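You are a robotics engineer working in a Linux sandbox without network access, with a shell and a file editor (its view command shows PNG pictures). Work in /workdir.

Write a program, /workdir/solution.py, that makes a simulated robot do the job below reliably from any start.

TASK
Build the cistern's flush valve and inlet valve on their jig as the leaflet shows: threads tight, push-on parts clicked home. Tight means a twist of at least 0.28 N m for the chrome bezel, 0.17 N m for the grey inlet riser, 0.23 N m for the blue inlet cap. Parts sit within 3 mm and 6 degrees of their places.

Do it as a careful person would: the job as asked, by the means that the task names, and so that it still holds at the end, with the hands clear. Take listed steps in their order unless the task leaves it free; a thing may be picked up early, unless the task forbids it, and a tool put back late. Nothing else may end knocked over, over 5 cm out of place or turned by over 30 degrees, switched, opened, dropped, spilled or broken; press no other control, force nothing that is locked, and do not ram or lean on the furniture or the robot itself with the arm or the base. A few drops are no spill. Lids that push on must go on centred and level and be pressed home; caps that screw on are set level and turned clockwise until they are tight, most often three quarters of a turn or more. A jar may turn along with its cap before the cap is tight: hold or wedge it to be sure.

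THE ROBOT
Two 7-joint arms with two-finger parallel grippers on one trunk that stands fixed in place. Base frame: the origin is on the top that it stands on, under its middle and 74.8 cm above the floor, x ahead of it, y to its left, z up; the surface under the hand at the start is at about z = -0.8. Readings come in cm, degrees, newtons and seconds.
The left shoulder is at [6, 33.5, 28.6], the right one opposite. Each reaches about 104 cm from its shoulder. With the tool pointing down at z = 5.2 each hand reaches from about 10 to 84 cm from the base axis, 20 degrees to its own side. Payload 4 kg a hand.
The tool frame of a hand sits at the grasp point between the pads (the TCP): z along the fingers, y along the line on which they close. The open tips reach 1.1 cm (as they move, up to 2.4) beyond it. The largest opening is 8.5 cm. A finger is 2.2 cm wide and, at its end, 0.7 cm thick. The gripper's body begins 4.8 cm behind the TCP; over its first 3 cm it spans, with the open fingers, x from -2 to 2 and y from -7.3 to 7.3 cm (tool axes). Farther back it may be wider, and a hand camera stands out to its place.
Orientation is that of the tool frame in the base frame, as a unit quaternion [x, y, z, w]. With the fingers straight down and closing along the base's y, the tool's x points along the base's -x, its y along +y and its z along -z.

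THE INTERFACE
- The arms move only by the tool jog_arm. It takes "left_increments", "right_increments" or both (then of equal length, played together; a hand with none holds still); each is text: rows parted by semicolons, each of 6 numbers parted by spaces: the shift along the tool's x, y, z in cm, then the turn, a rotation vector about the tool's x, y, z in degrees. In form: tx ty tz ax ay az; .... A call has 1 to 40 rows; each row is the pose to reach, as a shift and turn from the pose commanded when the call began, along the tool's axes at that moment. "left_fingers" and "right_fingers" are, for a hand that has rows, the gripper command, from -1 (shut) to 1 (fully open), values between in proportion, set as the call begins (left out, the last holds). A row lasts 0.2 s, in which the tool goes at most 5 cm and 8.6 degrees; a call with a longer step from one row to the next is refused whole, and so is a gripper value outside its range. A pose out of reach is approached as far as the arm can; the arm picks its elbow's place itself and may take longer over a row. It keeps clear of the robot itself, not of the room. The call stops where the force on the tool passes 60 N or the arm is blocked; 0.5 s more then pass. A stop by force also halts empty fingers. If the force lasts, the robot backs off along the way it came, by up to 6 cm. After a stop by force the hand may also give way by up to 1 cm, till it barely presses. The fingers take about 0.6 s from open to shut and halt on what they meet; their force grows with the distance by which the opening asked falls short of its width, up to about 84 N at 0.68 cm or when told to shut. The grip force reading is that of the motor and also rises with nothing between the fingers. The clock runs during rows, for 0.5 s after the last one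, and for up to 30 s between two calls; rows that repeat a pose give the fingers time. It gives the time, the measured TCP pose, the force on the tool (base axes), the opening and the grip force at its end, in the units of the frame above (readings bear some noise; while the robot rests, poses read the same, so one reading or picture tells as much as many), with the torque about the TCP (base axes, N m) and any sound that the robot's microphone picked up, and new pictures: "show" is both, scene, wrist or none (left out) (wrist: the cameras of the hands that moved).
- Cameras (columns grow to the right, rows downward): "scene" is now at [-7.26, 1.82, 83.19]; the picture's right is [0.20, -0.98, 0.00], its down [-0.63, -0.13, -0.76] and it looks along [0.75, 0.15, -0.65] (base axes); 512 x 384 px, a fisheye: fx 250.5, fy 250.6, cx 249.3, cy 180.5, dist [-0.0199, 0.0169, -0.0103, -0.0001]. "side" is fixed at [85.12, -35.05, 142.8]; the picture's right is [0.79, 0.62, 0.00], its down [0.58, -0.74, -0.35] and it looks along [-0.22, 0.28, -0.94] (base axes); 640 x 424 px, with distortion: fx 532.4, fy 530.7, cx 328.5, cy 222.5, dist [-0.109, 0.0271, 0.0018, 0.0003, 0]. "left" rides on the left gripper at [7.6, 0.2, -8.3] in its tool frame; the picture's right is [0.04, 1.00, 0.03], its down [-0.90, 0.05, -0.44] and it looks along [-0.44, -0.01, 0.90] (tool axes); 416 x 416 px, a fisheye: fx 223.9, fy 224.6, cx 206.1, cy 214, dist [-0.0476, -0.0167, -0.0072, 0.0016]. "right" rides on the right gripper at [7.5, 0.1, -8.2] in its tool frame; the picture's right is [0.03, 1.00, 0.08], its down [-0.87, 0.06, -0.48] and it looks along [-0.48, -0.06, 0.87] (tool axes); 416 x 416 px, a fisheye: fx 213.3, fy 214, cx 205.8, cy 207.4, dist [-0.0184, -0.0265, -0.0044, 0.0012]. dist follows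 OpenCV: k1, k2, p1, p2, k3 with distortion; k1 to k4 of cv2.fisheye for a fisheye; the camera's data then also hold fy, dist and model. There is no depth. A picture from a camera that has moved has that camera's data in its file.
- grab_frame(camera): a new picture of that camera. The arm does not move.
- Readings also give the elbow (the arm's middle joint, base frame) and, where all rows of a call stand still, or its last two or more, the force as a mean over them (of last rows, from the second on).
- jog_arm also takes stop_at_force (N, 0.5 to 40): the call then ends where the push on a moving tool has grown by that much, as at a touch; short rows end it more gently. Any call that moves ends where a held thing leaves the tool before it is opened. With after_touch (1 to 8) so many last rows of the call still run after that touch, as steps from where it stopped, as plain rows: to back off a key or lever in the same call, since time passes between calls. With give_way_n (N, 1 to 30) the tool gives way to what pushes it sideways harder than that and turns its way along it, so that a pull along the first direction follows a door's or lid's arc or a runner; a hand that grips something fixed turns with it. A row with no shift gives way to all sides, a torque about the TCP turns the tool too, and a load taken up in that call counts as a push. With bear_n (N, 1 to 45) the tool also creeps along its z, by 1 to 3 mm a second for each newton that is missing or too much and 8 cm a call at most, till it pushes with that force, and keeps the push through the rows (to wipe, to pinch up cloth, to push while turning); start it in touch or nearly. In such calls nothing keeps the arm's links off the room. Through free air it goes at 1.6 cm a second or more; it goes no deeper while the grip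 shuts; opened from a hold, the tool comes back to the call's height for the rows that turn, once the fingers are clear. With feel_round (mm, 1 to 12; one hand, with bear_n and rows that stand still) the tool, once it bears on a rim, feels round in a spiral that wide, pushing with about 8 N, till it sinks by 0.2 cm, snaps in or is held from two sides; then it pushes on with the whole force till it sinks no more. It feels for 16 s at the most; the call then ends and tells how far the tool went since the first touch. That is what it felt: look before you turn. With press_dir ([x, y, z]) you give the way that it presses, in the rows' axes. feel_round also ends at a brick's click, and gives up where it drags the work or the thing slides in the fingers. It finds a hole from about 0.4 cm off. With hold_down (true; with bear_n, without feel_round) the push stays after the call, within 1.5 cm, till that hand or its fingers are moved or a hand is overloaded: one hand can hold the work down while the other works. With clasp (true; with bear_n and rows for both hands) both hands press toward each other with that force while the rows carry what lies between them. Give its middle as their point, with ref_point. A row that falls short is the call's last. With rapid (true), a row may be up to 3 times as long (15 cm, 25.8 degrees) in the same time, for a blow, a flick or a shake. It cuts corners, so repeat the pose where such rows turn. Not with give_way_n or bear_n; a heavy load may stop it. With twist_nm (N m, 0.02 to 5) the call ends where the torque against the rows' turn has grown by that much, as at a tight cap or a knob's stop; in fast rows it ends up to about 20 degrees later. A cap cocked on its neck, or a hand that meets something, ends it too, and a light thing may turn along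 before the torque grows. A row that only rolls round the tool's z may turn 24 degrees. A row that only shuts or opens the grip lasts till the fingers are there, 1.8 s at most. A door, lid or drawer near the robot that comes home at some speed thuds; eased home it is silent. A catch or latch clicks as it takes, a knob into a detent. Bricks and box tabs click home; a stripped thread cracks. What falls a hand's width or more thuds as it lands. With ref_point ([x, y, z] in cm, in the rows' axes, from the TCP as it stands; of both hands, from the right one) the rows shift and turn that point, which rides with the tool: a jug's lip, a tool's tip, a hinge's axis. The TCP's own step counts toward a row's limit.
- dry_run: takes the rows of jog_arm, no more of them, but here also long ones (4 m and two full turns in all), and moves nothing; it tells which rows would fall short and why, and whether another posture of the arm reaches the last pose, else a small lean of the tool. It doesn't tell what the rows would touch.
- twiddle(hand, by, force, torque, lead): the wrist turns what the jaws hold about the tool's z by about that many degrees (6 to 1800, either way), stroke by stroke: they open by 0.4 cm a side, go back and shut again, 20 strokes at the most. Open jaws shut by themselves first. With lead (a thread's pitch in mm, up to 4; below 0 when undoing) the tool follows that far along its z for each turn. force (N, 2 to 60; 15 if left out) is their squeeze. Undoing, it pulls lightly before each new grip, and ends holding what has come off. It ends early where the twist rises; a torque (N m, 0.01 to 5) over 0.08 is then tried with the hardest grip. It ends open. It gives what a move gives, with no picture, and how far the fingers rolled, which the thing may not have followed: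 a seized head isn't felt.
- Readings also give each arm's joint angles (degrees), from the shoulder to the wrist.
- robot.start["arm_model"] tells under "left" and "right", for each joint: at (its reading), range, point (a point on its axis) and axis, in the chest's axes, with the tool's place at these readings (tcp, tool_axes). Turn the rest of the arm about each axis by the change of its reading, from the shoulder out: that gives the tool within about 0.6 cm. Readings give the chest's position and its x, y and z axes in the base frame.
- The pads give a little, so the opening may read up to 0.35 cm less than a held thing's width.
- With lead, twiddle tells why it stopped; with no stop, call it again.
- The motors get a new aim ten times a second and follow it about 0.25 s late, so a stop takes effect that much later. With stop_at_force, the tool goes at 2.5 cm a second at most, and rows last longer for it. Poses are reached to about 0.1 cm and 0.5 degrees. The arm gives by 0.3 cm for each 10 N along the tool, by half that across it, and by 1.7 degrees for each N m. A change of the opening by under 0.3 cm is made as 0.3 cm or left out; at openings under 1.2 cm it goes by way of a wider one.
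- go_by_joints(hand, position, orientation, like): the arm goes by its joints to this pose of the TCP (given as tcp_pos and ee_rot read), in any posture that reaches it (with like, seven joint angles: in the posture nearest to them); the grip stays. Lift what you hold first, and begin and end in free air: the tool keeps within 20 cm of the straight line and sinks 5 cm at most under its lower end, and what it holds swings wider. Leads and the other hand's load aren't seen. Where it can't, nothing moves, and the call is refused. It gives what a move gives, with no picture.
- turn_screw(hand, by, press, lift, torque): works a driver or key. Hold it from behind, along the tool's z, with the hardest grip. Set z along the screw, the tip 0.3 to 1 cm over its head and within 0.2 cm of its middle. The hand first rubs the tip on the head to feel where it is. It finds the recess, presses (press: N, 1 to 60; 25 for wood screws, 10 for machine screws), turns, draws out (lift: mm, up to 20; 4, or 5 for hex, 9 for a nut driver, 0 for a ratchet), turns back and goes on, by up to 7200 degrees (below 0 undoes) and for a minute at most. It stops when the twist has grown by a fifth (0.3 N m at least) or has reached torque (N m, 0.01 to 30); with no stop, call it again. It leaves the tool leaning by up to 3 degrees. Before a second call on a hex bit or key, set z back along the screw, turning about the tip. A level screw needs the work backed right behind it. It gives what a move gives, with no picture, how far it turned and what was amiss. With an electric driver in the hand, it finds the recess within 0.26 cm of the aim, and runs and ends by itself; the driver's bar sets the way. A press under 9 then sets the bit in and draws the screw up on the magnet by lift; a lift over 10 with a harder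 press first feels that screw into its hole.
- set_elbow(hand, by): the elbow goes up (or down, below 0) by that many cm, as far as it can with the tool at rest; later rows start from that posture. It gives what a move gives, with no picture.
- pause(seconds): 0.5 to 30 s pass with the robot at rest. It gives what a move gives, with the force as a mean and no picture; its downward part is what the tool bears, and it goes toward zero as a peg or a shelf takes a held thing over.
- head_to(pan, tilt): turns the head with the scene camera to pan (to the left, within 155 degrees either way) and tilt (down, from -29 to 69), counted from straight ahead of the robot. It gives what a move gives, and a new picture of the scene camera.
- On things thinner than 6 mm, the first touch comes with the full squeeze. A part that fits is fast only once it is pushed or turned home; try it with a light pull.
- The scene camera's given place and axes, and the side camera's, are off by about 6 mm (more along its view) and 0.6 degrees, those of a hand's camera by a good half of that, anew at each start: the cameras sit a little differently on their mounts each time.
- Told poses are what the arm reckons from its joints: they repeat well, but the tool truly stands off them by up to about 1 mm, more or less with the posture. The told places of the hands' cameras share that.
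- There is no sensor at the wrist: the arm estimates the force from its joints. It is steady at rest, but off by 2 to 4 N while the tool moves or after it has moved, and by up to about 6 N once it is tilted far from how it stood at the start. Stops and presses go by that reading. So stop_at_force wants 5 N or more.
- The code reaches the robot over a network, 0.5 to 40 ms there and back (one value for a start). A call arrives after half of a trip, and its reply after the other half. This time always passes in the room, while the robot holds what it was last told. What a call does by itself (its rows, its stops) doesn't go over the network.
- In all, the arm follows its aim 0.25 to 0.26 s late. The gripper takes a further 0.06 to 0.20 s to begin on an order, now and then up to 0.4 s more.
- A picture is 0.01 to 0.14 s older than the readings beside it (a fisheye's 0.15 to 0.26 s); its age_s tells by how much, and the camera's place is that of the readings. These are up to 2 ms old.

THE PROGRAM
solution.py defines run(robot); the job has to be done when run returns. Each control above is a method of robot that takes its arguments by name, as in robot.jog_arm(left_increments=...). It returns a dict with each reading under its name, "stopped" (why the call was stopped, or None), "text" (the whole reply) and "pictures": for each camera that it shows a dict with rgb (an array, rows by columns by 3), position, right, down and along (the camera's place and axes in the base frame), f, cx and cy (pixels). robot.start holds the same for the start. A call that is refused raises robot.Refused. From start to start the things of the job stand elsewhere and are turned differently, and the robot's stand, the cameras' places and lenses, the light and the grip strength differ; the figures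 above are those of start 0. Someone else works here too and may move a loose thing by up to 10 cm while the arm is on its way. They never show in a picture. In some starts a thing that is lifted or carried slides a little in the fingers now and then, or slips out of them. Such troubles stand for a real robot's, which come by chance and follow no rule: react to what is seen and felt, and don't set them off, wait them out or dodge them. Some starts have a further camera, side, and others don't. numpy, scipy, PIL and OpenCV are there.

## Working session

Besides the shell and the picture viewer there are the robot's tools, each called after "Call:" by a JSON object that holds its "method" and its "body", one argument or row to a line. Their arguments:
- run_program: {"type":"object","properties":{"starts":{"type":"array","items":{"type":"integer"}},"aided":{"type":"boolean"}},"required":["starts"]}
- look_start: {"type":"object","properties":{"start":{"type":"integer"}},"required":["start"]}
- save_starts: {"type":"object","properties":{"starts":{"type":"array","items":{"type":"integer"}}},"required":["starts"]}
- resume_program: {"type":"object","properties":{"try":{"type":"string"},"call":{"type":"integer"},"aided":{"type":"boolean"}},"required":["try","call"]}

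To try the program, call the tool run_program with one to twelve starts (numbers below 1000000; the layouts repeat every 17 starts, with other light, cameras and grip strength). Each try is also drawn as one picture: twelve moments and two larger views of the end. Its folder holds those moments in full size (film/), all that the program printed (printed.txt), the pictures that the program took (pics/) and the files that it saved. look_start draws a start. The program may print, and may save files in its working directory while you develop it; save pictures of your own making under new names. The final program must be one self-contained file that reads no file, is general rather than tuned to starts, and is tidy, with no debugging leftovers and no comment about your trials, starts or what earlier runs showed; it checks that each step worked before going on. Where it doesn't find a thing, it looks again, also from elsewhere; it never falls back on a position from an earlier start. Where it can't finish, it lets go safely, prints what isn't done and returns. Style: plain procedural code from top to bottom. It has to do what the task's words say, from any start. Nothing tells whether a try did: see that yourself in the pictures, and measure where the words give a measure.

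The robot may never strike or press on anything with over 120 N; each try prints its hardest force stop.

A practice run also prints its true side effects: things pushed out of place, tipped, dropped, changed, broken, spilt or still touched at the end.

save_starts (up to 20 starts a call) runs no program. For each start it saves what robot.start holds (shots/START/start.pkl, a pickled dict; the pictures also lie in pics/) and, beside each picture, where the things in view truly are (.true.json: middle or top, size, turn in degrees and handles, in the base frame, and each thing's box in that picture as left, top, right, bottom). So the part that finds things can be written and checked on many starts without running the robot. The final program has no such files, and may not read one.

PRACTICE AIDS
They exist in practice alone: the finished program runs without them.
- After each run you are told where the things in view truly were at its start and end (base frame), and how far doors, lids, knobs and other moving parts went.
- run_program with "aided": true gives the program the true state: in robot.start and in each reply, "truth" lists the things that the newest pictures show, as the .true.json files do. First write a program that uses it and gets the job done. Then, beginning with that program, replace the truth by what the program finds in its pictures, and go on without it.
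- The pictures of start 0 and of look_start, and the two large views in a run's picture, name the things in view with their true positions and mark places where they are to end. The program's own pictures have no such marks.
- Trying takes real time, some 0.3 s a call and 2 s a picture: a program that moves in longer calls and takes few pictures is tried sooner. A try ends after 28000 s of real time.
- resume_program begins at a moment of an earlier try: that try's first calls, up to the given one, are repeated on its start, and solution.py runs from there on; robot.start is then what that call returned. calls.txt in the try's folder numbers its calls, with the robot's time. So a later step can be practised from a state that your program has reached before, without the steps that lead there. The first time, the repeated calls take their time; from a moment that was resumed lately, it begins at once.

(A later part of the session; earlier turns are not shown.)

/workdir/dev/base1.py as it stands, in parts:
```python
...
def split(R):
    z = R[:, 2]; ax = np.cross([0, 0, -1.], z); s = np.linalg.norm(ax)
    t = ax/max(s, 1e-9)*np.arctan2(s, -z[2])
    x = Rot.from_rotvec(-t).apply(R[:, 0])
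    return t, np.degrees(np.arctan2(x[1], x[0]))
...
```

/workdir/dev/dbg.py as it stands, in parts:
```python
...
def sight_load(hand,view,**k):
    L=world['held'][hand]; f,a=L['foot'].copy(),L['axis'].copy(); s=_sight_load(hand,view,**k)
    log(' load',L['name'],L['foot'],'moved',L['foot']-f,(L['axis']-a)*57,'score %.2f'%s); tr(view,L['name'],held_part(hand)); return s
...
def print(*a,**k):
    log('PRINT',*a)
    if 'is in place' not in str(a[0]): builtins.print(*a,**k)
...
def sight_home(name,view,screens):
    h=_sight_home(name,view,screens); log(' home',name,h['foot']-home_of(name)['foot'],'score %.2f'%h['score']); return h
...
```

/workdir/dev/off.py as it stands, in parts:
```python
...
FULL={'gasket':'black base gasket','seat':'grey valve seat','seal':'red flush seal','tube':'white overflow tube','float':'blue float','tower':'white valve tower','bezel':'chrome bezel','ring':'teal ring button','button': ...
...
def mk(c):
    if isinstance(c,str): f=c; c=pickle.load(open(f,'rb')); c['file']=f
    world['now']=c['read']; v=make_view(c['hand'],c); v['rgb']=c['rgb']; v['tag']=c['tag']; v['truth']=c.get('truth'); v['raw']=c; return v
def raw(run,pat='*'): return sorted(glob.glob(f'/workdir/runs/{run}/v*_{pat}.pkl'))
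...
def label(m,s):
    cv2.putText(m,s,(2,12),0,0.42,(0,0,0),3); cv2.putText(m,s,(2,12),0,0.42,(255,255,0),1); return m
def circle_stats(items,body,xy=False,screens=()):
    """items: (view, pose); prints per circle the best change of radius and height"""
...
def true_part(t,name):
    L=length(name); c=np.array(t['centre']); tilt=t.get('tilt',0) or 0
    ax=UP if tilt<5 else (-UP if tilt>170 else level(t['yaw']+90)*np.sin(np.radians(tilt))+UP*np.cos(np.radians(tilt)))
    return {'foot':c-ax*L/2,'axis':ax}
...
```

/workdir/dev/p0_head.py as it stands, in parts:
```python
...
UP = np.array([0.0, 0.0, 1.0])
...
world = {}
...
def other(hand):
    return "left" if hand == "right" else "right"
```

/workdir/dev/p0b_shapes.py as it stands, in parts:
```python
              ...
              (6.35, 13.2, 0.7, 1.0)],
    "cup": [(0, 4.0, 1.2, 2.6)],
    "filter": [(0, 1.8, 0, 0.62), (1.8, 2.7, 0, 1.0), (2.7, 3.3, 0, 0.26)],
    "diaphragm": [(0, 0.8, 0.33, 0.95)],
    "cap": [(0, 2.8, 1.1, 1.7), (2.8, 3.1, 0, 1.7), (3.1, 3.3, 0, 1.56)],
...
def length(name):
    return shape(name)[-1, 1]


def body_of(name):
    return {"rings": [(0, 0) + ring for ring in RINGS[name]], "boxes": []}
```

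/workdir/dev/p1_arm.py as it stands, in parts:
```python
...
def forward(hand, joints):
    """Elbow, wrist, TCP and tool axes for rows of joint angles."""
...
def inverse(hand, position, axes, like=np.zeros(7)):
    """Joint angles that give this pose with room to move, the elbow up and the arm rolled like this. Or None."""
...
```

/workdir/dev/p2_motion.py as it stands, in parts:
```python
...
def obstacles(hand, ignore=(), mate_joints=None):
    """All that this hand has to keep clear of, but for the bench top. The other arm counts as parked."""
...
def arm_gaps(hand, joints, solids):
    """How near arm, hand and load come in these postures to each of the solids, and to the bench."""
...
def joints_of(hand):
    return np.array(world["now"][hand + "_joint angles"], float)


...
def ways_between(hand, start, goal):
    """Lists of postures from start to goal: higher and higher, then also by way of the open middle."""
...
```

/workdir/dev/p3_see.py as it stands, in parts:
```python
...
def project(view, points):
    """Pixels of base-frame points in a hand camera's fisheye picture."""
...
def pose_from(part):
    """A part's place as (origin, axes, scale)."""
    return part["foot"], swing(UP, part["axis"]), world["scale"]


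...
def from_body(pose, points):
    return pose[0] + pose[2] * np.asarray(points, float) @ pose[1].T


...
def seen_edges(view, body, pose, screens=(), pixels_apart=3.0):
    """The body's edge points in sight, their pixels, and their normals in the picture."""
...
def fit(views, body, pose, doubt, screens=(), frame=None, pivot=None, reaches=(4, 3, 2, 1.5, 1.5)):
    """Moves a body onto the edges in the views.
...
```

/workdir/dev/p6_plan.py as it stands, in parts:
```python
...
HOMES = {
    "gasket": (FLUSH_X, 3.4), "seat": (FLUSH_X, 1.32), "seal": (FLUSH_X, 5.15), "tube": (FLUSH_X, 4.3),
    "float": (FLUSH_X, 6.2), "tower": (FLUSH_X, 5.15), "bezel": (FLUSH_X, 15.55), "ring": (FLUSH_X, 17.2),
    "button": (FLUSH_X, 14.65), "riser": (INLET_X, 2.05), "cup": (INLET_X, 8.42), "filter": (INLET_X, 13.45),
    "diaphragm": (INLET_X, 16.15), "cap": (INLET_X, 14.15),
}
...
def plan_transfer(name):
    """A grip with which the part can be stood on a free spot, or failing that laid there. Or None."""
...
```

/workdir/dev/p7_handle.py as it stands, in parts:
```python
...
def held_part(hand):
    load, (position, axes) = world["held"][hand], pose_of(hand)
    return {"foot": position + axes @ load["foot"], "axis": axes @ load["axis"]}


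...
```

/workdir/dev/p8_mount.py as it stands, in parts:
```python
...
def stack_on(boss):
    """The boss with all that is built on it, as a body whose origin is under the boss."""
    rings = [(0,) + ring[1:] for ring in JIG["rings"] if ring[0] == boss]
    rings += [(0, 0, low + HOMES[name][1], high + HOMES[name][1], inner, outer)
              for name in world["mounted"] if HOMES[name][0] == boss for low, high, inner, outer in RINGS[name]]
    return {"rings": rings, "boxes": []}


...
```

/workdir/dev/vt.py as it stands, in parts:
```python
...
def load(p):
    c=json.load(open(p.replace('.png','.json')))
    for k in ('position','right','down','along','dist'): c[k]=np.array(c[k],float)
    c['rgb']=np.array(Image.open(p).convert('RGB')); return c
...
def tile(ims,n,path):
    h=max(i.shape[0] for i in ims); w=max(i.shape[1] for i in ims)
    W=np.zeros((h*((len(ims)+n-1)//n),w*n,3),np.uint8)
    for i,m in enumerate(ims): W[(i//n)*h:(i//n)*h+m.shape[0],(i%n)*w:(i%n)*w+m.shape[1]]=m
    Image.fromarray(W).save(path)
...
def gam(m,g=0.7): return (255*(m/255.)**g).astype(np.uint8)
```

```bash
cd /workdir/runs; for r in 1 4 14 5; do grep -v "^   " 030_start$r/log.txt | sed -n '/DONE cup/,/DONE diaph/p' | grep -A1 "at_home\|load diaph\| home diaph" | grep -v "^--" | tail -7 | sed 's/  */ /g; s/\[ /[/g; s/ \]/]/g' | cut -c1-120; echo "inserts: $(sed -n '/ home diaph/,/at_home diaph/p' 030_start$r/log.txt | grep -c 'back_off<insert')"; sed -n '/ home diaph/,/at_home diaph/p' 030_start$r/log.txt | grep -B1 'back_off<[ip]' | grep creep | grep -o 'd\[[^]]*\]' | tr -s ' ' | tr '\n' ' '; echo; done; cat ../dev/off.py; sed -n '/^def close_ups/,/^def survey/p' ../dev/p4_room.py
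```

```text
 load diaphragm [-0.04 0.01 2.45] moved [-0.03 0.01 -0.] [0.01 0. 0.] score 0.56
 TRUTH diaphragm [25.0, -20.6, -0.4] tilt 0 yaw 47.0 [-0.8, 0.0] h0.03 err [-0.05 0. -0.03]
 load diaphragm [-0.07 0.04 2.45] moved [-0.03 0.03 -0.] [0. -0. 0.] score 0.48
 TRUTH diaphragm [30.8, -10.6, 17.3] tilt 0 yaw 56.0 [16.8, 17.7] h19.00 err [-0.01 0.03 -0.08]
 home diaphragm [0.05 -0.1 -0.] score 0.42
 at_home diaphragm [-0.03 -0.03 0.01] [0.04 -0.05 57.] score 0.48
 TRUTH diaphragm [30.9, -10.7, 14.9] tilt 15 yaw 51.0 [14.1, 15.6] h16.43 err [-0.12 0.09 -0.25]
inserts: 0
d[ 0.03 -0.14 0.34] 
 load diaphragm [0.09 0.02 2.48] moved [0.08 0.02 0.] [0.01 0. -0.] score 0.61
 TRUTH diaphragm [20.0, -28.6, 0.1] tilt 0 yaw 150.0 [-0.3, 0.6] h0.09 err [0.04 -0.04 -0.02]
 load diaphragm [0.08 0. 2.47] moved [-0.01 -0.02 -0.] [0.01 0. 0.] score 0.50
 TRUTH diaphragm [38.0, -10.1, 18.7] tilt 0 yaw 115.0 [18.2, 19.1] h18.85 err [-0.01 -0.06 -0.08]
 home diaphragm [0.08 -0.12 -0.] score 0.45
 at_home diaphragm [0.09 -0.04 -0.01] [0.17 -0.04 57.] score 0.59
 TRUTH diaphragm [38.1, -10.3, 16.1] tilt 0 yaw 112.0 [15.7, 16.6] h16.23 err [0.02 0.1 -0.09]
inserts: 0
d[ 0.11 -0.17 0.06] 
 load diaphragm [0.01 0.01 2.43] moved [0.01 0.01 0.] [-0.01 -0. 0.] score 0.62
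 TRUTH diaphragm [53.1, -19.3, -0.3] tilt 0 yaw 73.0 [-0.8, 0.1] h0.17 err [0.1 -0. -0.07]
 load diaphragm [0.05 -0.07 2.43] moved [0.03 -0.07 0.] [-0.01 0. 0.] score 0.51
 TRUTH diaphragm [53.2, -9.9, 18.1] tilt 0 yaw 48.0 [17.6, 18.5] h18.86 err [0.13 0.11 -0.06]
 home diaphragm [0.06 0.01 -0.] score 0.47
 at_home diaphragm [0. -0.06 0.02] [-0.07 0.01 57.] score 0.64
 TRUTH diaphragm [53.2, -9.9, 15.5] tilt 0 yaw 48.0 [15.1, 16.0] h16.22 err [0.12 0.01 -0.05]
inserts: 0
d[0.1 0.04 0.03] 
 load diaphragm [-0.06 0.03 2.52] moved [-0.04 0.03 -0.] [0.01 -0. 0.] score 0.53
 TRUTH diaphragm [20.1, 9.9, -0.1] tilt 0 yaw 158.0 [-0.5, 0.4] h0.08 err [0.04 -0.15 -0.09]
 load diaphragm [-0.1 0.02 2.51] moved [-0.04 -0.01 -0.] [0. 0. 0.] score 0.39
 TRUTH diaphragm [40.4, -11.9, 18.3] tilt 0 yaw 118.0 [17.8, 18.7] h18.92 err [-0.15 -0.09 -0.15]
 home diaphragm [0.11 -0.01 -0.] score 0.40
 at_home diaphragm NO
 TRUTH diaphragm [40.4, -12.0, 15.8] tilt 8 yaw 116.0 [15.2, 16.4] h16.36 
inserts: 8
d[ 0.12 -0. 0.45] d[0.19 0.1 0.53] d[ 0.04 -0.08 0.39] d[ 0.15 -0.12 0.46] d[0.07 0.09 0.49] d[ 0.13 -0.09 0.46] d[0.12 0.12 0.51] d[0.35 0.06 0.52] d[ 0.04 -0.15 0.36] 
# offline helpers
import sys,types,time,os; sys.path.insert(0,'/workdir/dev')
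import vt, pickle, glob, json
from vt import tile, gam, truth0
for _f in sorted(glob.glob('/workdir/dev/p[0-9]*.py')): exec(compile(open(_f).read(),_f,'exec'))
np.set_printoptions(precision=2,suppress=True,linewidth=170)
FULL={'gasket':'black base gasket','seat':'grey valve seat','seal':'red flush seal','tube':'white overflow tube','float':'blue float','tower':'white valve tower','bezel':'chrome bezel','ring':'teal ring button','button':'green centre button','riser':'grey inlet riser','cup':'black float cup','filter':'yellow inlet filter','diaphragm':'orange diaphragm','cap':'blue inlet cap'}
SC=np.array([1.005,0.966,1.03,1.026,1.03,1.012,1.035,0.986,0.987,0.984,0.965,1.035,0.973,0.979,1.017,1.021,0.992])/1.0355
def reset():
    world.clear()
    world['robot']=types.SimpleNamespace(start=pickle.load(open('/workdir/shots/1/start.pkl','rb')))
    world['arms']={h:measure_arm(h) for h in HANDS}
    world.update(now=world['robot'].start,held={},parts={},fixtures=[],bench=-0.4,scale=0.966,mounts={h:np.zeros(6) for h in HANDS})
reset()
def mk(c):
    if isinstance(c,str): f=c; c=pickle.load(open(f,'rb')); c['file']=f
    world['now']=c['read']; v=make_view(c['hand'],c); v['rgb']=c['rgb']; v['tag']=c['tag']; v['truth']=c.get('truth'); v['raw']=c; return v
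def raw(run,pat='*'): return sorted(glob.glob(f'/workdir/runs/{run}/v*_{pat}.pkl'))
def overlay(v,items,size=300,half=None,screens=(),g=0.65):
    px=[seen_edges(v,b,p,screens,2.0)[1] for b,p in items]; P=np.vstack(px)
    if not len(P): P=project(v,items[0][1][0][None]); P=np.clip(P,0,416)
    c=(P.max(0)+P.min(0))/2; half=half or (P.max(0)-P.min(0)).max()/2*1.15+6
    k=size/2/half; M=np.array([[k,0,size/2-k*c[0]],[0,k,size/2-k*c[1]]])
    m=gam(cv2.warpAffine(v['rgb'],M,(size,size),flags=cv2.INTER_CUBIC),g).copy()
    for q,col in zip(px,[(255,0,255),(0,255,0),(0,255,255),(255,255,0)]*9):
        for u in q@M[:,:2].T+M[:,2]: cv2.circle(m,(int(round(u[0])),int(round(u[1]))),1,col,-1)
    return m
def label(m,s):
    cv2.putText(m,s,(2,12),0,0.42,(0,0,0),3); cv2.putText(m,s,(2,12),0,0.42,(255,255,0),1); return m
def circle_stats(items,body,xy=False,screens=()):
    """items: (view, pose); prints per circle the best change of radius and height"""
    circles=sorted({(x,y,z,r) for x,y,lo,hi,i,o in body['rings'] for z in (lo,hi) for r in (i,o) if r>0})
    rows={c:[] for c in circles}; sides={(x,y,lo,hi,o):[] for x,y,lo,hi,i,o in body['rings']}
    for v,pose in items:
        P,px,nr=seen_edges(v,body,pose,screens,2.0)
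        if not len(P): continue
        miss,tr=nearest_edges(v,px,nr,2.5)
        pull=np.stack([((project(v,P+0.01*e)-px)*nr).sum(1)/0.01 for e in np.eye(3)],1)@pose[1]*pose[2]
        L=to_body(pose,P)
        for c in circles:
            d=L[:,:2]-c[:2]; k=(abs(np.hypot(*d.T)-c[3])<1e-4)&(abs(L[:,2]-c[2])<1e-4)
            rows[c].append(np.c_[(pull[k,:2]*unit(d[k])).sum(1),pull[k,2],pull[k,:2],miss[k],tr[k]])
        for c in sides:
            d=L[:,:2]-c[:2]; k=(abs(np.hypot(*d.T)-c[4])<1e-4)&(L[:,2]>c[2]+1e-3)&(L[:,2]<c[3]-1e-3)
            sides[c].append(miss[k]/(pull[k,:2]*unit(d[k])).sum(1))
    for c in circles:
        A=np.vstack(rows[c]); n=4 if xy else 2
        if len(A)<15: continue
        x=np.zeros(n)
        for w in (1.5,1,.7,.7,.7):
            W=A[:,5]/(1+((A[:,4]-A[:,:n]@x)/w)**2)**2; x=np.linalg.solve((A[:,:n].T*W)@A[:,:n]+np.eye(n)*30,(A[:,:n].T*W)@A[:,4])
        print('  z%.2f r%.2f:'%(c[2],c[3]),np.round(x,2),'t%.1f'%W.mean(),end=';')
    print('  sides',[(c[4],round(float(np.median(np.concatenate(s))),2)) for c,s in sides.items() if len(np.concatenate(s))])
SURV={int(d.split('start')[1]):os.path.basename(d) for d in glob.glob('/workdir/runs/00[67]_start*')}
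SURV=dict(sorted(SURV.items()))
def true_part(t,name):
    L=length(name); c=np.array(t['centre']); tilt=t.get('tilt',0) or 0
    ax=UP if tilt<5 else (-UP if tilt>170 else level(t['yaw']+90)*np.sin(np.radians(tilt))+UP*np.cos(np.radians(tilt)))
    return {'foot':c-ax*L/2,'axis':ax}
R10={i:'010_start%d'%i for i in (0,1,2,4,5,7,8,10,13,14,15,16)}
def load10(i):
    reset(); world.update(pickle.load(open(f'/workdir/dev/w{i}.pkl','rb')))
    V=[mk(f) for f in raw(R10[i])]; T=truth0(i)
    for v in V:
        for t in v['truth']: T[t['name']]=t
    return V,T
def true_bench(T):
    z=[]
    for n in ('seat','float','cup','bezel','ring','cap','diaphragm'):
        t=T[FULL[n]]; z+=[t['foot_top_z'][0],t['foot_top_z'][1]-length(n),t['centre'][2]-length(n)/2]
    return np.mean(z)
def close_ups(hand, spot, sides, nearest):
    """Pictures of a spot from those sides that the hand can get to, as near as there is room."""
    outward, views = bearing(spot - world["arms"][hand]["shoulder"]), []
    for heading, wished in sides:
        for lean, farther in itertools.product((wished, 0, 35, 50), (0, 3, 6, 10, 14)):
            axes = tool_axes(outward + heading, lean)
            position = spot - (nearest + farther) * axes[:, 2]
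            posture = inverse(hand, position, axes)
            if posture is not None and arm_gaps(hand, posture, obstacles(hand)).min() > 1.2:
                travel(hand, position, axes)
                views.append(look(hand))
                break
    return views


def survey():
```

```bash
cd /workdir/dev; cat > t_h.py <<'E'
# t_h.py name half runs...: overlays of load and stack at the first put_in look
exec(open('/workdir/dev/off.py').read())
name,half=sys.argv[1],int(sys.argv[2]); ims=[]
for run in sys.argv[3:]:
    f=raw(run,'putin-'+name)[0]; c=pickle.load(open(f,'rb')); world.update(c['world']); v=mk(c); hand=c['hand']
    sight_load(hand,v); P=pose_from(held_part(hand)); scr=[(body_of(name),P)]
    h=sight_home(name,v,scr); boss,height=HOMES[name]; st=stack_on(boss); top=max(r[3] for r in st['rings']); st['rings']=[r for r in st['rings'] if r[3]>top-4]
    Q=(h['foot']-height*world['scale']*UP,np.eye(3),world['scale'])
    u=project(v,((h['foot']+P[0])/2+0.3*UP)[None])[0]; size=400; k=size/2/half; M=np.array([[k,0,size/2-k*u[0]],[0,k,size/2-k*u[1]]])
    m=gam(cv2.warpAffine(v['rgb'],M,(size,size),flags=cv2.INTER_CUBIC),.7).copy()
    for (b,p,s),col in zip([(body_of(name),P,()),(st,Q,scr)],[(0,255,255),(255,0,255)]):
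        for q in seen_edges(v,b,p,s,2.0)[1]@M[:,:2].T+M[:,2]: cv2.circle(m,(int(round(q[0])),int(round(q[1]))),1,col,-1)
    ims.append(label(m[:,70:330].copy(),run))
tile(ims,4,'/tmp/t.png')
E
export OMP_NUM_THREADS=1 OPENBLAS_NUM_THREADS=1; python3 t_h.py diaphragm 36 030_start1 030_start4 030_start14 030_start5
```

```text
(no output)
```

View /tmp/t.png

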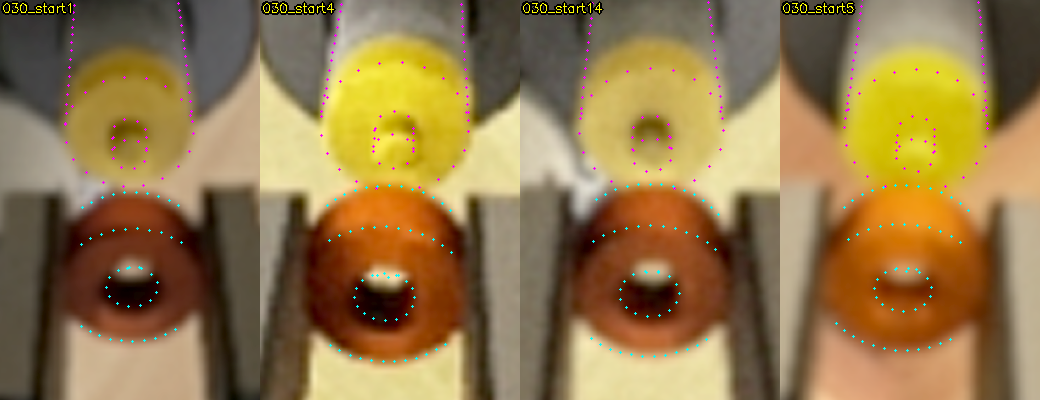

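```bash
cd /workdir/dev; cat > t_d.py <<'E'
exec(open('/workdir/dev/off.py').read())
for name in sys.argv[1:]:
    items=[]
    for f in sorted(glob.glob('/workdir/runs/0[23][06]_*/v*_pick-%s.pkl'%name)):
        c=pickle.load(open(f,'rb')); world.update(c['world'])
        if world['held']: continue
        v=mk(c); T={t['name']:t for t in c['truth']}.get(FULL[name])
        if not T or T['tilt']>3: continue
        p=true_part(T,name); p['foot'][2]=world['bench']+0.07
        pose=fit([v],body_of(name),pose_from(p),(0.3,0.3,0.01,0,0,0,0),()); items.append((v,pose))
    print(name,len(items)); circle_stats(items,body_of(name))
E
export OMP_NUM_THREADS=1 OPENBLAS_NUM_THREADS=1; python3 t_d.py filter diaphragm riser; sed -n '/^def outline/,/^def nearest_edges/p' p3_see.py | head -80; grep -n "^def " p3_see.py p5_parts.py p4_room.py | cut -d: -f3 | tr '\n' ' '
```

```text
filter 5
  z0.00 r0.62: [-0.01  0.06] t0.3;  z1.80 r1.00: [-0.03  0.03] t0.2;  z2.70 r0.26: [0.01 0.01] t0.4;  z2.70 r1.00: [-0.01 -0.02] t0.3;  z3.30 r0.26: [-0.04 -0.05] t0.2;  sides [(0.62, 0.12), (1.0, -0.02), (0.26, -0.0)]
diaphragm 6
  z0.00 r0.33: [-0.15 -0.07] t0.4;  z0.00 r0.95: [0.03 0.04] t0.4;  z0.80 r0.33: [0.02 0.03] t0.5;  z0.80 r0.95: [ 0.02 -0.01] t0.3;  sides [(0.95, -0.0)]
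riser 6
  z1.20 r1.55: [-0.07  0.08] t0.2;  z2.20 r1.00: [-0.08  0.01] t0.1;  z2.20 r1.55: [0.01 0.04] t0.3;  z5.70 r1.55: [0.02 0.02] t0.2;  z6.35 r1.00: [-0.08  0.  ] t0.1;  z6.35 r1.55: [ 0.04 -0.01] t0.2;  z13.20 r0.70: [-0.  0.] t0.1;  z13.20 r1.00: [0.06 0.08] t0.1;  sides [(1.55, 0.01), (1.55, 0.01), (1.0, -0.0)]
def outline(body, eye, spacing):
    """Points on the edges and contours that the eye sees of a body, and their directions."""
    points, tangents = [], []

    def line(start, end):
        count = int(np.ceil(np.linalg.norm(np.subtract(end, start)) / spacing))
        points.append(np.linspace(start, end, 2 * count + 1)[1::2])
        tangents.append(np.tile(unit(np.subtract(end, start)), (count, 1)))

    # The thinnest rings stand for bevels, which have no edge at their foot.
    circles = [(x, y, z, r) for x, y, low, high, inner, outer in body["rings"]
               for z in (low, high)[high - low < 0.25:] for r in (inner, outer) if r > 0]
    for x, y, z, r in circles:
        if circles.count((x, y, z, r)) == 1:
            t = np.linspace(0, 2 * np.pi, max(8, int(2 * np.pi * r / spacing)), endpoint=False)
            points.append(np.c_[x + r * np.cos(t), y + r * np.sin(t), np.full(len(t), z)])
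            tangents.append(np.c_[-np.sin(t), np.cos(t), np.zeros(len(t))])
    for x, y, low, high, _, outer in body["rings"]:
        away = eye[:2] - (x, y)
        if np.linalg.norm(away) > 1.3 * outer:
            for side in (-1, 1):
                touch = (x, y, 0) + outer * level(bearing(away) + side * np.degrees(np.arccos(outer / np.linalg.norm(away))))
                line(touch + low * UP, touch + high * UP)
    for x, y, low, high, half_x, half_y in body["boxes"]:
        corners = [(x + a * half_x, y + b * half_y) for a, b in ((-1, -1), (1, -1), (1, 1), (-1, 1))]
        for i in range(4):
            line(corners[i - 1] + (high,), corners[i] + (high,))
            if high - low > 0.5:
                line(corners[i - 1] + (low,), corners[i] + (low,))
                line(corners[i] + (low,), corners[i] + (high,))
    points, tangents = np.vstack(points), np.vstack(tangents)
    seen = ~hidden(body, points, eye)
    return points[seen], tangents[seen]


def pose_from(part):
    """A part's place as (origin, axes, scale)."""
    return part["foot"], swing(UP, part["axis"]), world["scale"]


def to_body(pose, points):
    return (points - pose[0]) @ pose[1] / pose[2]


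def from_body(pose, points):
    return pose[0] + pose[2] * np.asarray(points, float) @ pose[1].T


def in_sight(view, points, screens):
    """Which points neither the gripper nor any of the screens, pairs of body and pose, hides."""
    seen = sample(view["free"], project(view, points)) > 0.99
    for body, pose in screens:
        seen &= ~hidden(body, to_body(pose, points), to_body(pose, view["eye"]))
    return seen


def seen_edges(view, body, pose, screens=(), pixels_apart=3.0):
    """The body's edge points in sight, their pixels, and their normals in the picture."""
    eye = to_body(pose, view["eye"])
    points, tangents = outline(body, eye, pixels_apart * np.linalg.norm(eye) / view["focal"][0])
    points, tangents = from_body(pose, points), tangents @ pose[1].T
    seen = in_sight(view, points, screens)
    points, tangents = points[seen], tangents[seen]
    pixels = project(view, points)
    along = unit(project(view, points + 0.01 * tangents) - pixels)
    return points, pixels, along[:, ::-1] * [-1, 1]


def edge_match(view, pixels, normals):
    """From -1 to 1 for each pixel: how clearly an edge with this normal passes there."""
    doubled = np.c_[normals[:, 0] ** 2 - normals[:, 1] ** 2, 2 * normals[:, 0] * normals[:, 1]]
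    return (sample(view["edge"], pixels) * doubled).sum(axis=-1)


def nearest_edges(view, pixels, normals, reach):
def project(view, points) def sample(image, pixels) def blur(image, sigma) def mount(view, error) def mask_gripper(view) def make_view(hand, picture) def look(hand) def hidden(body, points, eye) def outline(body, eye, spacing) def pose_from(part) def to_body(pose, points) def from_body(pose, points) def in_sight(view, points, screens) def seen_edges(view, body, pose, screens=(), pixels_apart=3.0) def edge_match(view, pixels, normals) def nearest_edges(view, pixels, normals, reach) def edge_score(views, body, pose, screens=()) def fit(views, body, pose, doubt, screens=(), frame=None, pivot=None, reaches=(4, 3, 2, 1.5, 1.5)) def score_of(part) def either_way_up(name) def flesh(name) def waist(name) def middle_of(name, part) def likeness(view, name) def stands_over(body, pose, spots) def resting(name, spots, axis) def on_open_bench(spots) def screens_for(name) def best_views(views, point, screens, count) def rim_map(views, grid, cell, radius) def standing_places(name, views, images, middle, half, axis) def lying_places(name, views, images, middle, half, screens) def settle(name, part, views, screens, spread=0.4) def colour_share(name, part, views, images) def overlaps(name, part, screens) def rate(name, place, views, images, screens) def variants(name, part, views) def polish(name, part, views, images, screens) def search(name, views, middle, half) def plane_grid(middle, half, cell, height) def plane_map(views, images, grid) def peaks(score, apart, count) def tint(log) def measure_wood(views) def bare_wood(view) def find_jig(views) def boss_match(views, pose) def find_leaflet(views, jig) def find_rack(views, jig, side) def solids_of(body, pose) def map_room(views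, jig) def grain_on_bench(view, grid, cell) def pad_offset(view) def calibrate(views, middle) def overview(hand) def close_ups(hand, spot, sides, nearest) def survey() 
```

```bash
cd /workdir/dev; export OMP_NUM_THREADS=1 OPENBLAS_NUM_THREADS=1; sed -i 's/(1.8, 2.7, 0, 1.0), (2.7, 3.3, 0, 0.26)/(1.8, 2.7, 0, 0.98), (2.7, 3.3, 0, 0.26)/; s/"diaphragm": \[(0, 0.8, 0.33, 0.95)\]/"diaphragm": [(0, 0.8, 0.34, 0.96)]/' p0b_shapes.py
cat > t_rel.py <<'E'
# error of (load - home) against the truth, in tool axes, at each first put_in look
exec(open('/workdir/dev/off.py').read())
REF={'seal':'seat','tube':'seat','float':'tube','tower':'seat','bezel':'tower','ring':'bezel','button':'ring','cup':'riser','filter':'riser','diaphragm':'filter','cap':'riser'}
for name in sys.argv[2].split(','):
  o=[]
  for d in sorted(glob.glob('/workdir/runs/'+sys.argv[1])):
    F=raw(os.path.basename(d),'putin-'+name)
    if not F: continue
    c=pickle.load(open(F[0],'rb')); world.update(c['world']); v=mk(c); hand=c['hand']; T={t['name']:t for t in c['truth']}
    if hand not in world['held'] or FULL[name] not in T or FULL[REF[name]] not in T: continue
    sight_load(hand,v); p=held_part(hand); h=sight_home(name,v,[(body_of(name),pose_from(p))])
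    e=(p['foot']+p['axis']*length(name)/2-h['foot']-(np.array(T[FULL[name]]['centre'])-T[FULL[REF[name]]]['centre']))*[1,1,0]@v['tool']
    o.append('%s(%d,%d)'%(d.split('start')[1],e[0]*100,e[1]*100))
  print(name,*o)
E
python3 t_rel.py '030*' diaphragm,filter,cup,cap,button,ring
cat > t_r2.py <<'E'
exec(open('/workdir/dev/off.py').read())
c=pickle.load(open(raw('030_start0','done-ring')[0],'rb')); world.update(c['world']); world['now']=dict(c['read']); world['now']['right_width']=3.76
g=plan_transfer('button'); hand=g['hand']; goal=inverse(hand,g['position']+g['rise']*UP,g['axes']); start=joints_of(hand); print(hand,g['position'],g['axes'][:,2],g['score']-6,start,goal)
solids=obstacles(hand,mate_joints=joints_of(other(hand))); ends=arm_gaps(hand,[start,goal],solids); wanted=np.minimum(2.5,ends-0.25)
for way in ways_between(hand,start,goal)[:9]:
    S=np.vstack([np.linspace(a,b,int(np.abs(b-a).max()/2.0)+2) for a,b in zip(way,way[1:])]); room=arm_gaps(hand,S,solids); k=np.argmin(room-np.minimum(wanted,.6))
    print(forward(hand,way[-2])[2][0],way[-2][4:].round(),'worst',k,solids[k][0] if k<len(solids) else 'bench','%.2f %.2f'%(room[k],ends[k]))
E
python3 t_r2.py
```

```text
diaphragm 1(-8,-10) 14(7,-10) 4(-1,14) 5(-3,0)
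filter 1(0,6) 14(-16,7) 4(-11,8) 5(-8,-3)
cup 1(-26,13) 14(-37,14) 4(-25,-2) 5(-11,-6)
cap 1(-9,2) 14(-34,4) 4(-8,3)
button 1(-9,0) 14(-4,1) 4(-16,-6) 5(-9,0)
ring 0(2,7) 1(-10,8) 14(0,10) 4(-19,-2) 5(-7,2)
right [61.62 12.79  2.36] [ 0.61 -0.01 -0.79] 0.41852668707322316 [38.6 45.6 -0.8 51.7  0.5 83.   6. ] [ 51.43  56.1    0.    73.95  52.96  37.48 112.63]
[61.62 12.79  7.31] [ 53.  37. 113.] worst 52 [53.48  5.57 16.55] -1.49 0.78
[61.62 12.79 12.  ] [ 48.  41. 119.] worst 52 [53.48  5.57 16.55] -0.82 0.78
[61.62 12.79 18.  ] [ 42.  46. 127.] worst 52 [53.48  5.57 16.55] -0.07 0.78
[61.62 12.79 24.  ] [ 38.  52. 134.] worst 46 [53.48  5.57 14.12] 0.20 0.81
[61.62 12.79 30.  ] [ 34.  60. 140.] worst 46 [53.48  5.57 14.12] 0.13 0.81
[61.62 12.79 36.  ] [ 31.  68. 146.] worst 46 [53.48  5.57 14.12] 0.08 0.81
[61.62 12.79 42.  ] [ 30.  79. 153.] worst 56 [35.   25.16 79.51] -4.38 13.32
[61.62 12.79  7.31] [ 53.  37. 113.] worst 46 [53.48  5.57 14.12] 0.34 0.81
[61.62 12.79 12.  ] [ 48.  41. 119.] worst 46 [53.48  5.57 14.12] 0.34 0.81
```

```bash
cd /workdir/dev; export OMP_NUM_THREADS=1 OPENBLAS_NUM_THREADS=1; python3 t_h.py cup 75 030_start1 030_start4 030_start14 030_start5; for r in 1 4 5 14; do grep -v "^   " ../runs/030_start$r/log.txt | grep -A1 "load cup\|load cap\| home cup\| home cap" | grep -v "^--\|at_home" | sed 's/  */ /g; s/\[ /[/g; s/ \]/]/g; s/TRUTH.*err/err/' | head -11 | tr '\n' ' ' | sed 's/score//g'; echo; for n in ring button riser cup filter cap; do echo -n "$n:$(sed -n "/ home $n/,/at_home $n/p" ../runs/030_start$r/log.txt | sed "/at_home $n/q" | grep -c 'back_off<insert') "; done; echo; done
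```

```text
 load cup [0.16 -0.04 3.53] moved [0.14 -0.04 0.01] [-0.03 0.01 0.]  0.46  err [0.07 -0.16 -0.05]  load cup [-0.37 0.06 3.95] moved [-0.54 0.1 0.43] [2.02 -0.01 0.03]  0.52  err [0.09 0.28 -0.46]  home cup [0.07 -0.04 0.]  0.40  load cap [0.01 0.04 3.26] moved [-0. 0.04 0.] [-0.01 0. 0.]  0.70  err [-0.01 -0.04 0.03]  load cap [-0.01 0.04 3.27] moved [-0.01 0. 0.] [-0. 0. 0.]  0.57  err [-0.04 0.05 -0.05]  home cap [0.02 -0.04 -0.]  0.33  home cap [-0.09 0.02 0.]  0.37 
ring:0 button:2 riser:0 cup:20 filter:0 cap:0 
 load cup [0.06 0.11 3.6] moved [0.09 0.11 0.01] [-0.04 -0.03 -0.]  0.57  err [0.11 -0.19 -0.15]  load cup [-0.33 0.02 3.91] moved [-0.39 -0.09 0.31] [1.77 0.05 0.03]  0.55  err [-0.14 -0.12 -0.38]  home cup [0.06 -0.06 -0.]  0.44  load cap [0. 0.04 3.38] moved [0.01 0.04 0.] [0.05 -0. -0.]  0.74  err [-0.06 -0.01 -0.07]  load cap [-0.04 0.05 3.38] moved [-0.04 0.01 0.] [0.02 -0.01 0.]  0.72  err [-0.06 -0.02 -0.15]  home cap [0.02 -0.1 -0.]  0.48  home cap [-0.13 0.1 0.]  0.61 
ring:0 button:2 riser:0 cup:2 filter:2 cap:2 
 load cup [-0.08 0.01 3.51] moved [-0.09 0.01 -0.] [-0.02 -0.02 0.]  0.40  err [-0.02 0.17 -0.03]  load cup [-0.22 0.02 3.86] moved [-0.14 0.01 0.35] [1.73 -0.02 0.02]  0.55  err [-0.17 0.11 -0.38]  home cup [-0.1 -0.05 0.]  0.41 
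ring:0 button:0 riser:0 cup:2 filter:0 cap:0 
 load cup [-0.16 0.02 3.54] moved [-0.15 0.02 -0.] [0.06 -0. -0.]  0.41  err [0.06 0.16 -0.1]  load cup [-0.31 0.02 3.91] moved [-0.15 0. 0.37] [1.64 -0.07 0.02]  0.48  err [-0.26 0.24 -0.55]  home cup [-0. 0.01 0.]  0.35 PRINT At the cup: it does not go in.  load cup [-0.32 -0.02 3.91] moved [-0.01 -0.04 0.] [-0. 0. -0.]  0.70  err [-0.29 0.15 -0.53]  load cup [0.21 -0.09 3.65] moved [0.15 -0.09 0.01] [-0.11 0.02 0.]  0.53  err [0.14 -0.01 -0.11]  load cup [0.13 -0.05 3.65] moved [-0.07 0.04 0.] [0.02 -0. -0.]  0.43 
ring:0 button:0 riser:0 cup:31 filter:5 cap:13 
```

View /tmp/t.png

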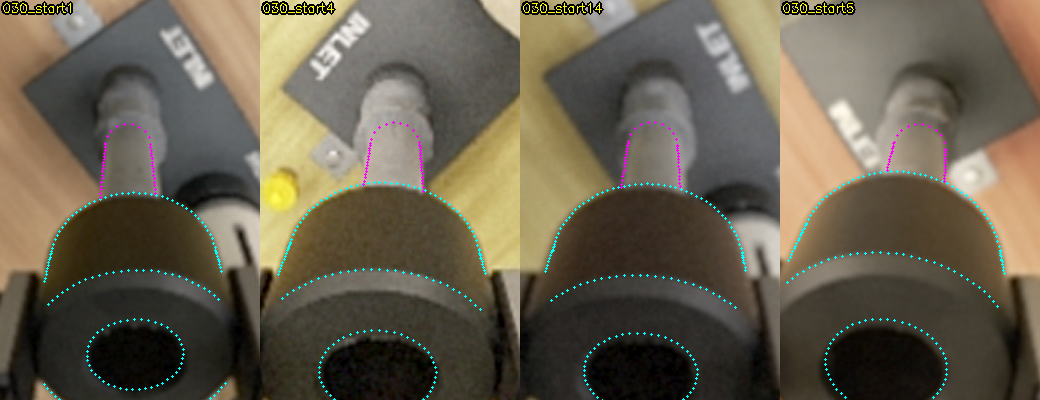

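```bash
cd /workdir/dev; export OMP_NUM_THREADS=1 OPENBLAS_NUM_THREADS=1; sed -i 's/"cup": \[(0, 4.0, 1.2, 2.6)\]/"cup": [(0, 3.8, 1.2, 2.6), (3.8, 4.0, 1.2, 2.4)]/' p0b_shapes.py
cat > t_h2.py <<'E'
exec(open('/workdir/dev/off.py').read())
run=sys.argv[1]; ims=[]
for name in sys.argv[2].split(','):
    f=raw(run,'putin-'+name)[0]; c=pickle.load(open(f,'rb')); world.update(c['world']); v=mk(c); hand=c['hand']
    sight_load(hand,v); P=pose_from(held_part(hand)); scr=[(body_of(name),P)]
    h=sight_home(name,v,scr); boss,height=HOMES[name]; st=stack_on(boss); top=max(r[3] for r in st['rings']); st['rings']=[r for r in st['rings'] if r[3]>top-4]
    Q=(h['foot']-height*world['scale']*UP,np.eye(3),world['scale'])
    px=[seen_edges(v,b,p,s,4.0)[1] for b,p,s in [(body_of(name),P,()),(st,Q,scr)]]; A=np.vstack([px[0],project(v,from_body(Q,[[0,0,top-1.5]]))]); u=(A.max(0)+A.min(0))/2; half=(A.max(0)-A.min(0)).max()/2+8
    size=300; k=size/2/half; M=np.array([[k,0,size/2-k*u[0]],[0,k,size/2-k*u[1]]])
    m=gam(cv2.warpAffine(v['rgb'],M,(size,size),flags=cv2.INTER_CUBIC),.7).copy()
    for p,col in zip(px,[(0,255,255),(255,0,255)]):
        for q in p@M[:,:2].T+M[:,2]: cv2.circle(m,(int(round(q[0])),int(round(q[1]))),1,col,-1)
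    ims.append(label(m,name))
tile(ims,4,'/tmp/t.png')
E
python3 t_h2.py 030_start14 seat,float,bezel,ring,button,cup,filter,cap
cat > t_d2.py <<'E'
exec(open('/workdir/dev/off.py').read())
for name in sys.argv[1:]:
    items=[]
    for f in sorted(glob.glob('/workdir/runs/0[23][069]_*/v*_pick-%s.pkl'%name)):
        c=pickle.load(open(f,'rb')); world.update(c['world'])
        v=mk(c); T={t['name']:t for t in c['truth']}.get(FULL[name])
        if not T or T['tilt']>3 or T['centre'][2]-length(name)/2-world['bench']>0.4: continue
        p=true_part(T,name); p['foot'][2]=world['bench']+0.07
        pose=fit([v],body_of(name),pose_from(p),(0.3,0.3,0.01,0,0,0,0),()); items.append((v,pose))
    print(name,len(items),end=''); circle_stats(items,body_of(name))
E
python3 t_d2.py cup cap float ring button; python3 t_rel.py '030*' cup
```

```text
cup 12  z0.00 r1.20: [0. 0.] t0.0;  z0.00 r2.60: [-0.07  0.12] t0.2;  z3.80 r1.20: [-0.01  0.02] t0.2;  z3.80 r2.60: [-0.02 -0.01] t0.3;  z4.00 r1.20: [0.01 0.03] t0.2;  z4.00 r2.40: [-0.03  0.01] t0.2;  sides [(2.6, -0.08), (2.4, 0.13)]
cap 6  z0.00 r1.70: [-0.04 -0.03] t0.4;  z3.10 r1.70: [-0.02 -0.04] t0.3;  z3.30 r1.56: [-0.04 -0.02] t0.3;  sides [(1.7, -0.05), (1.7, -0.02), (1.56, 0.1)]
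float 27  z0.00 r1.10: [-0.03  0.07] t0.1;  z0.00 r2.10: [-0.08  0.12] t0.2;  z3.60 r1.10: [-0.03 -0.02] t0.3;  z3.60 r2.10: [-0.04 -0.08] t0.2;  sides [(2.1, -0.06)]
ring 20  z0.00 r1.07: [0.01 0.16] t0.2;  z0.00 r2.25: [-0.07 -0.03] t0.2;  z1.50 r1.07: [-0.01 -0.01] t0.4;  z1.50 r2.25: [-0.01 -0.02] t0.3;  sides [(2.25, -0.04)]
button 12  z0.00 r0.32: [-0.03  0.05] t0.1;  z2.50 r1.00: [-0.05  0.05] t0.4;  z4.80 r1.00: [-0.01 -0.02] t0.3;  z5.00 r0.82: [-0.   -0.01] t0.3;  sides [(0.32, -0.01), (1.0, -0.04), (0.82, 0.01)]
cup 1(4,14) 14(-17,15) 4(-8,0) 5(4,-6)
```

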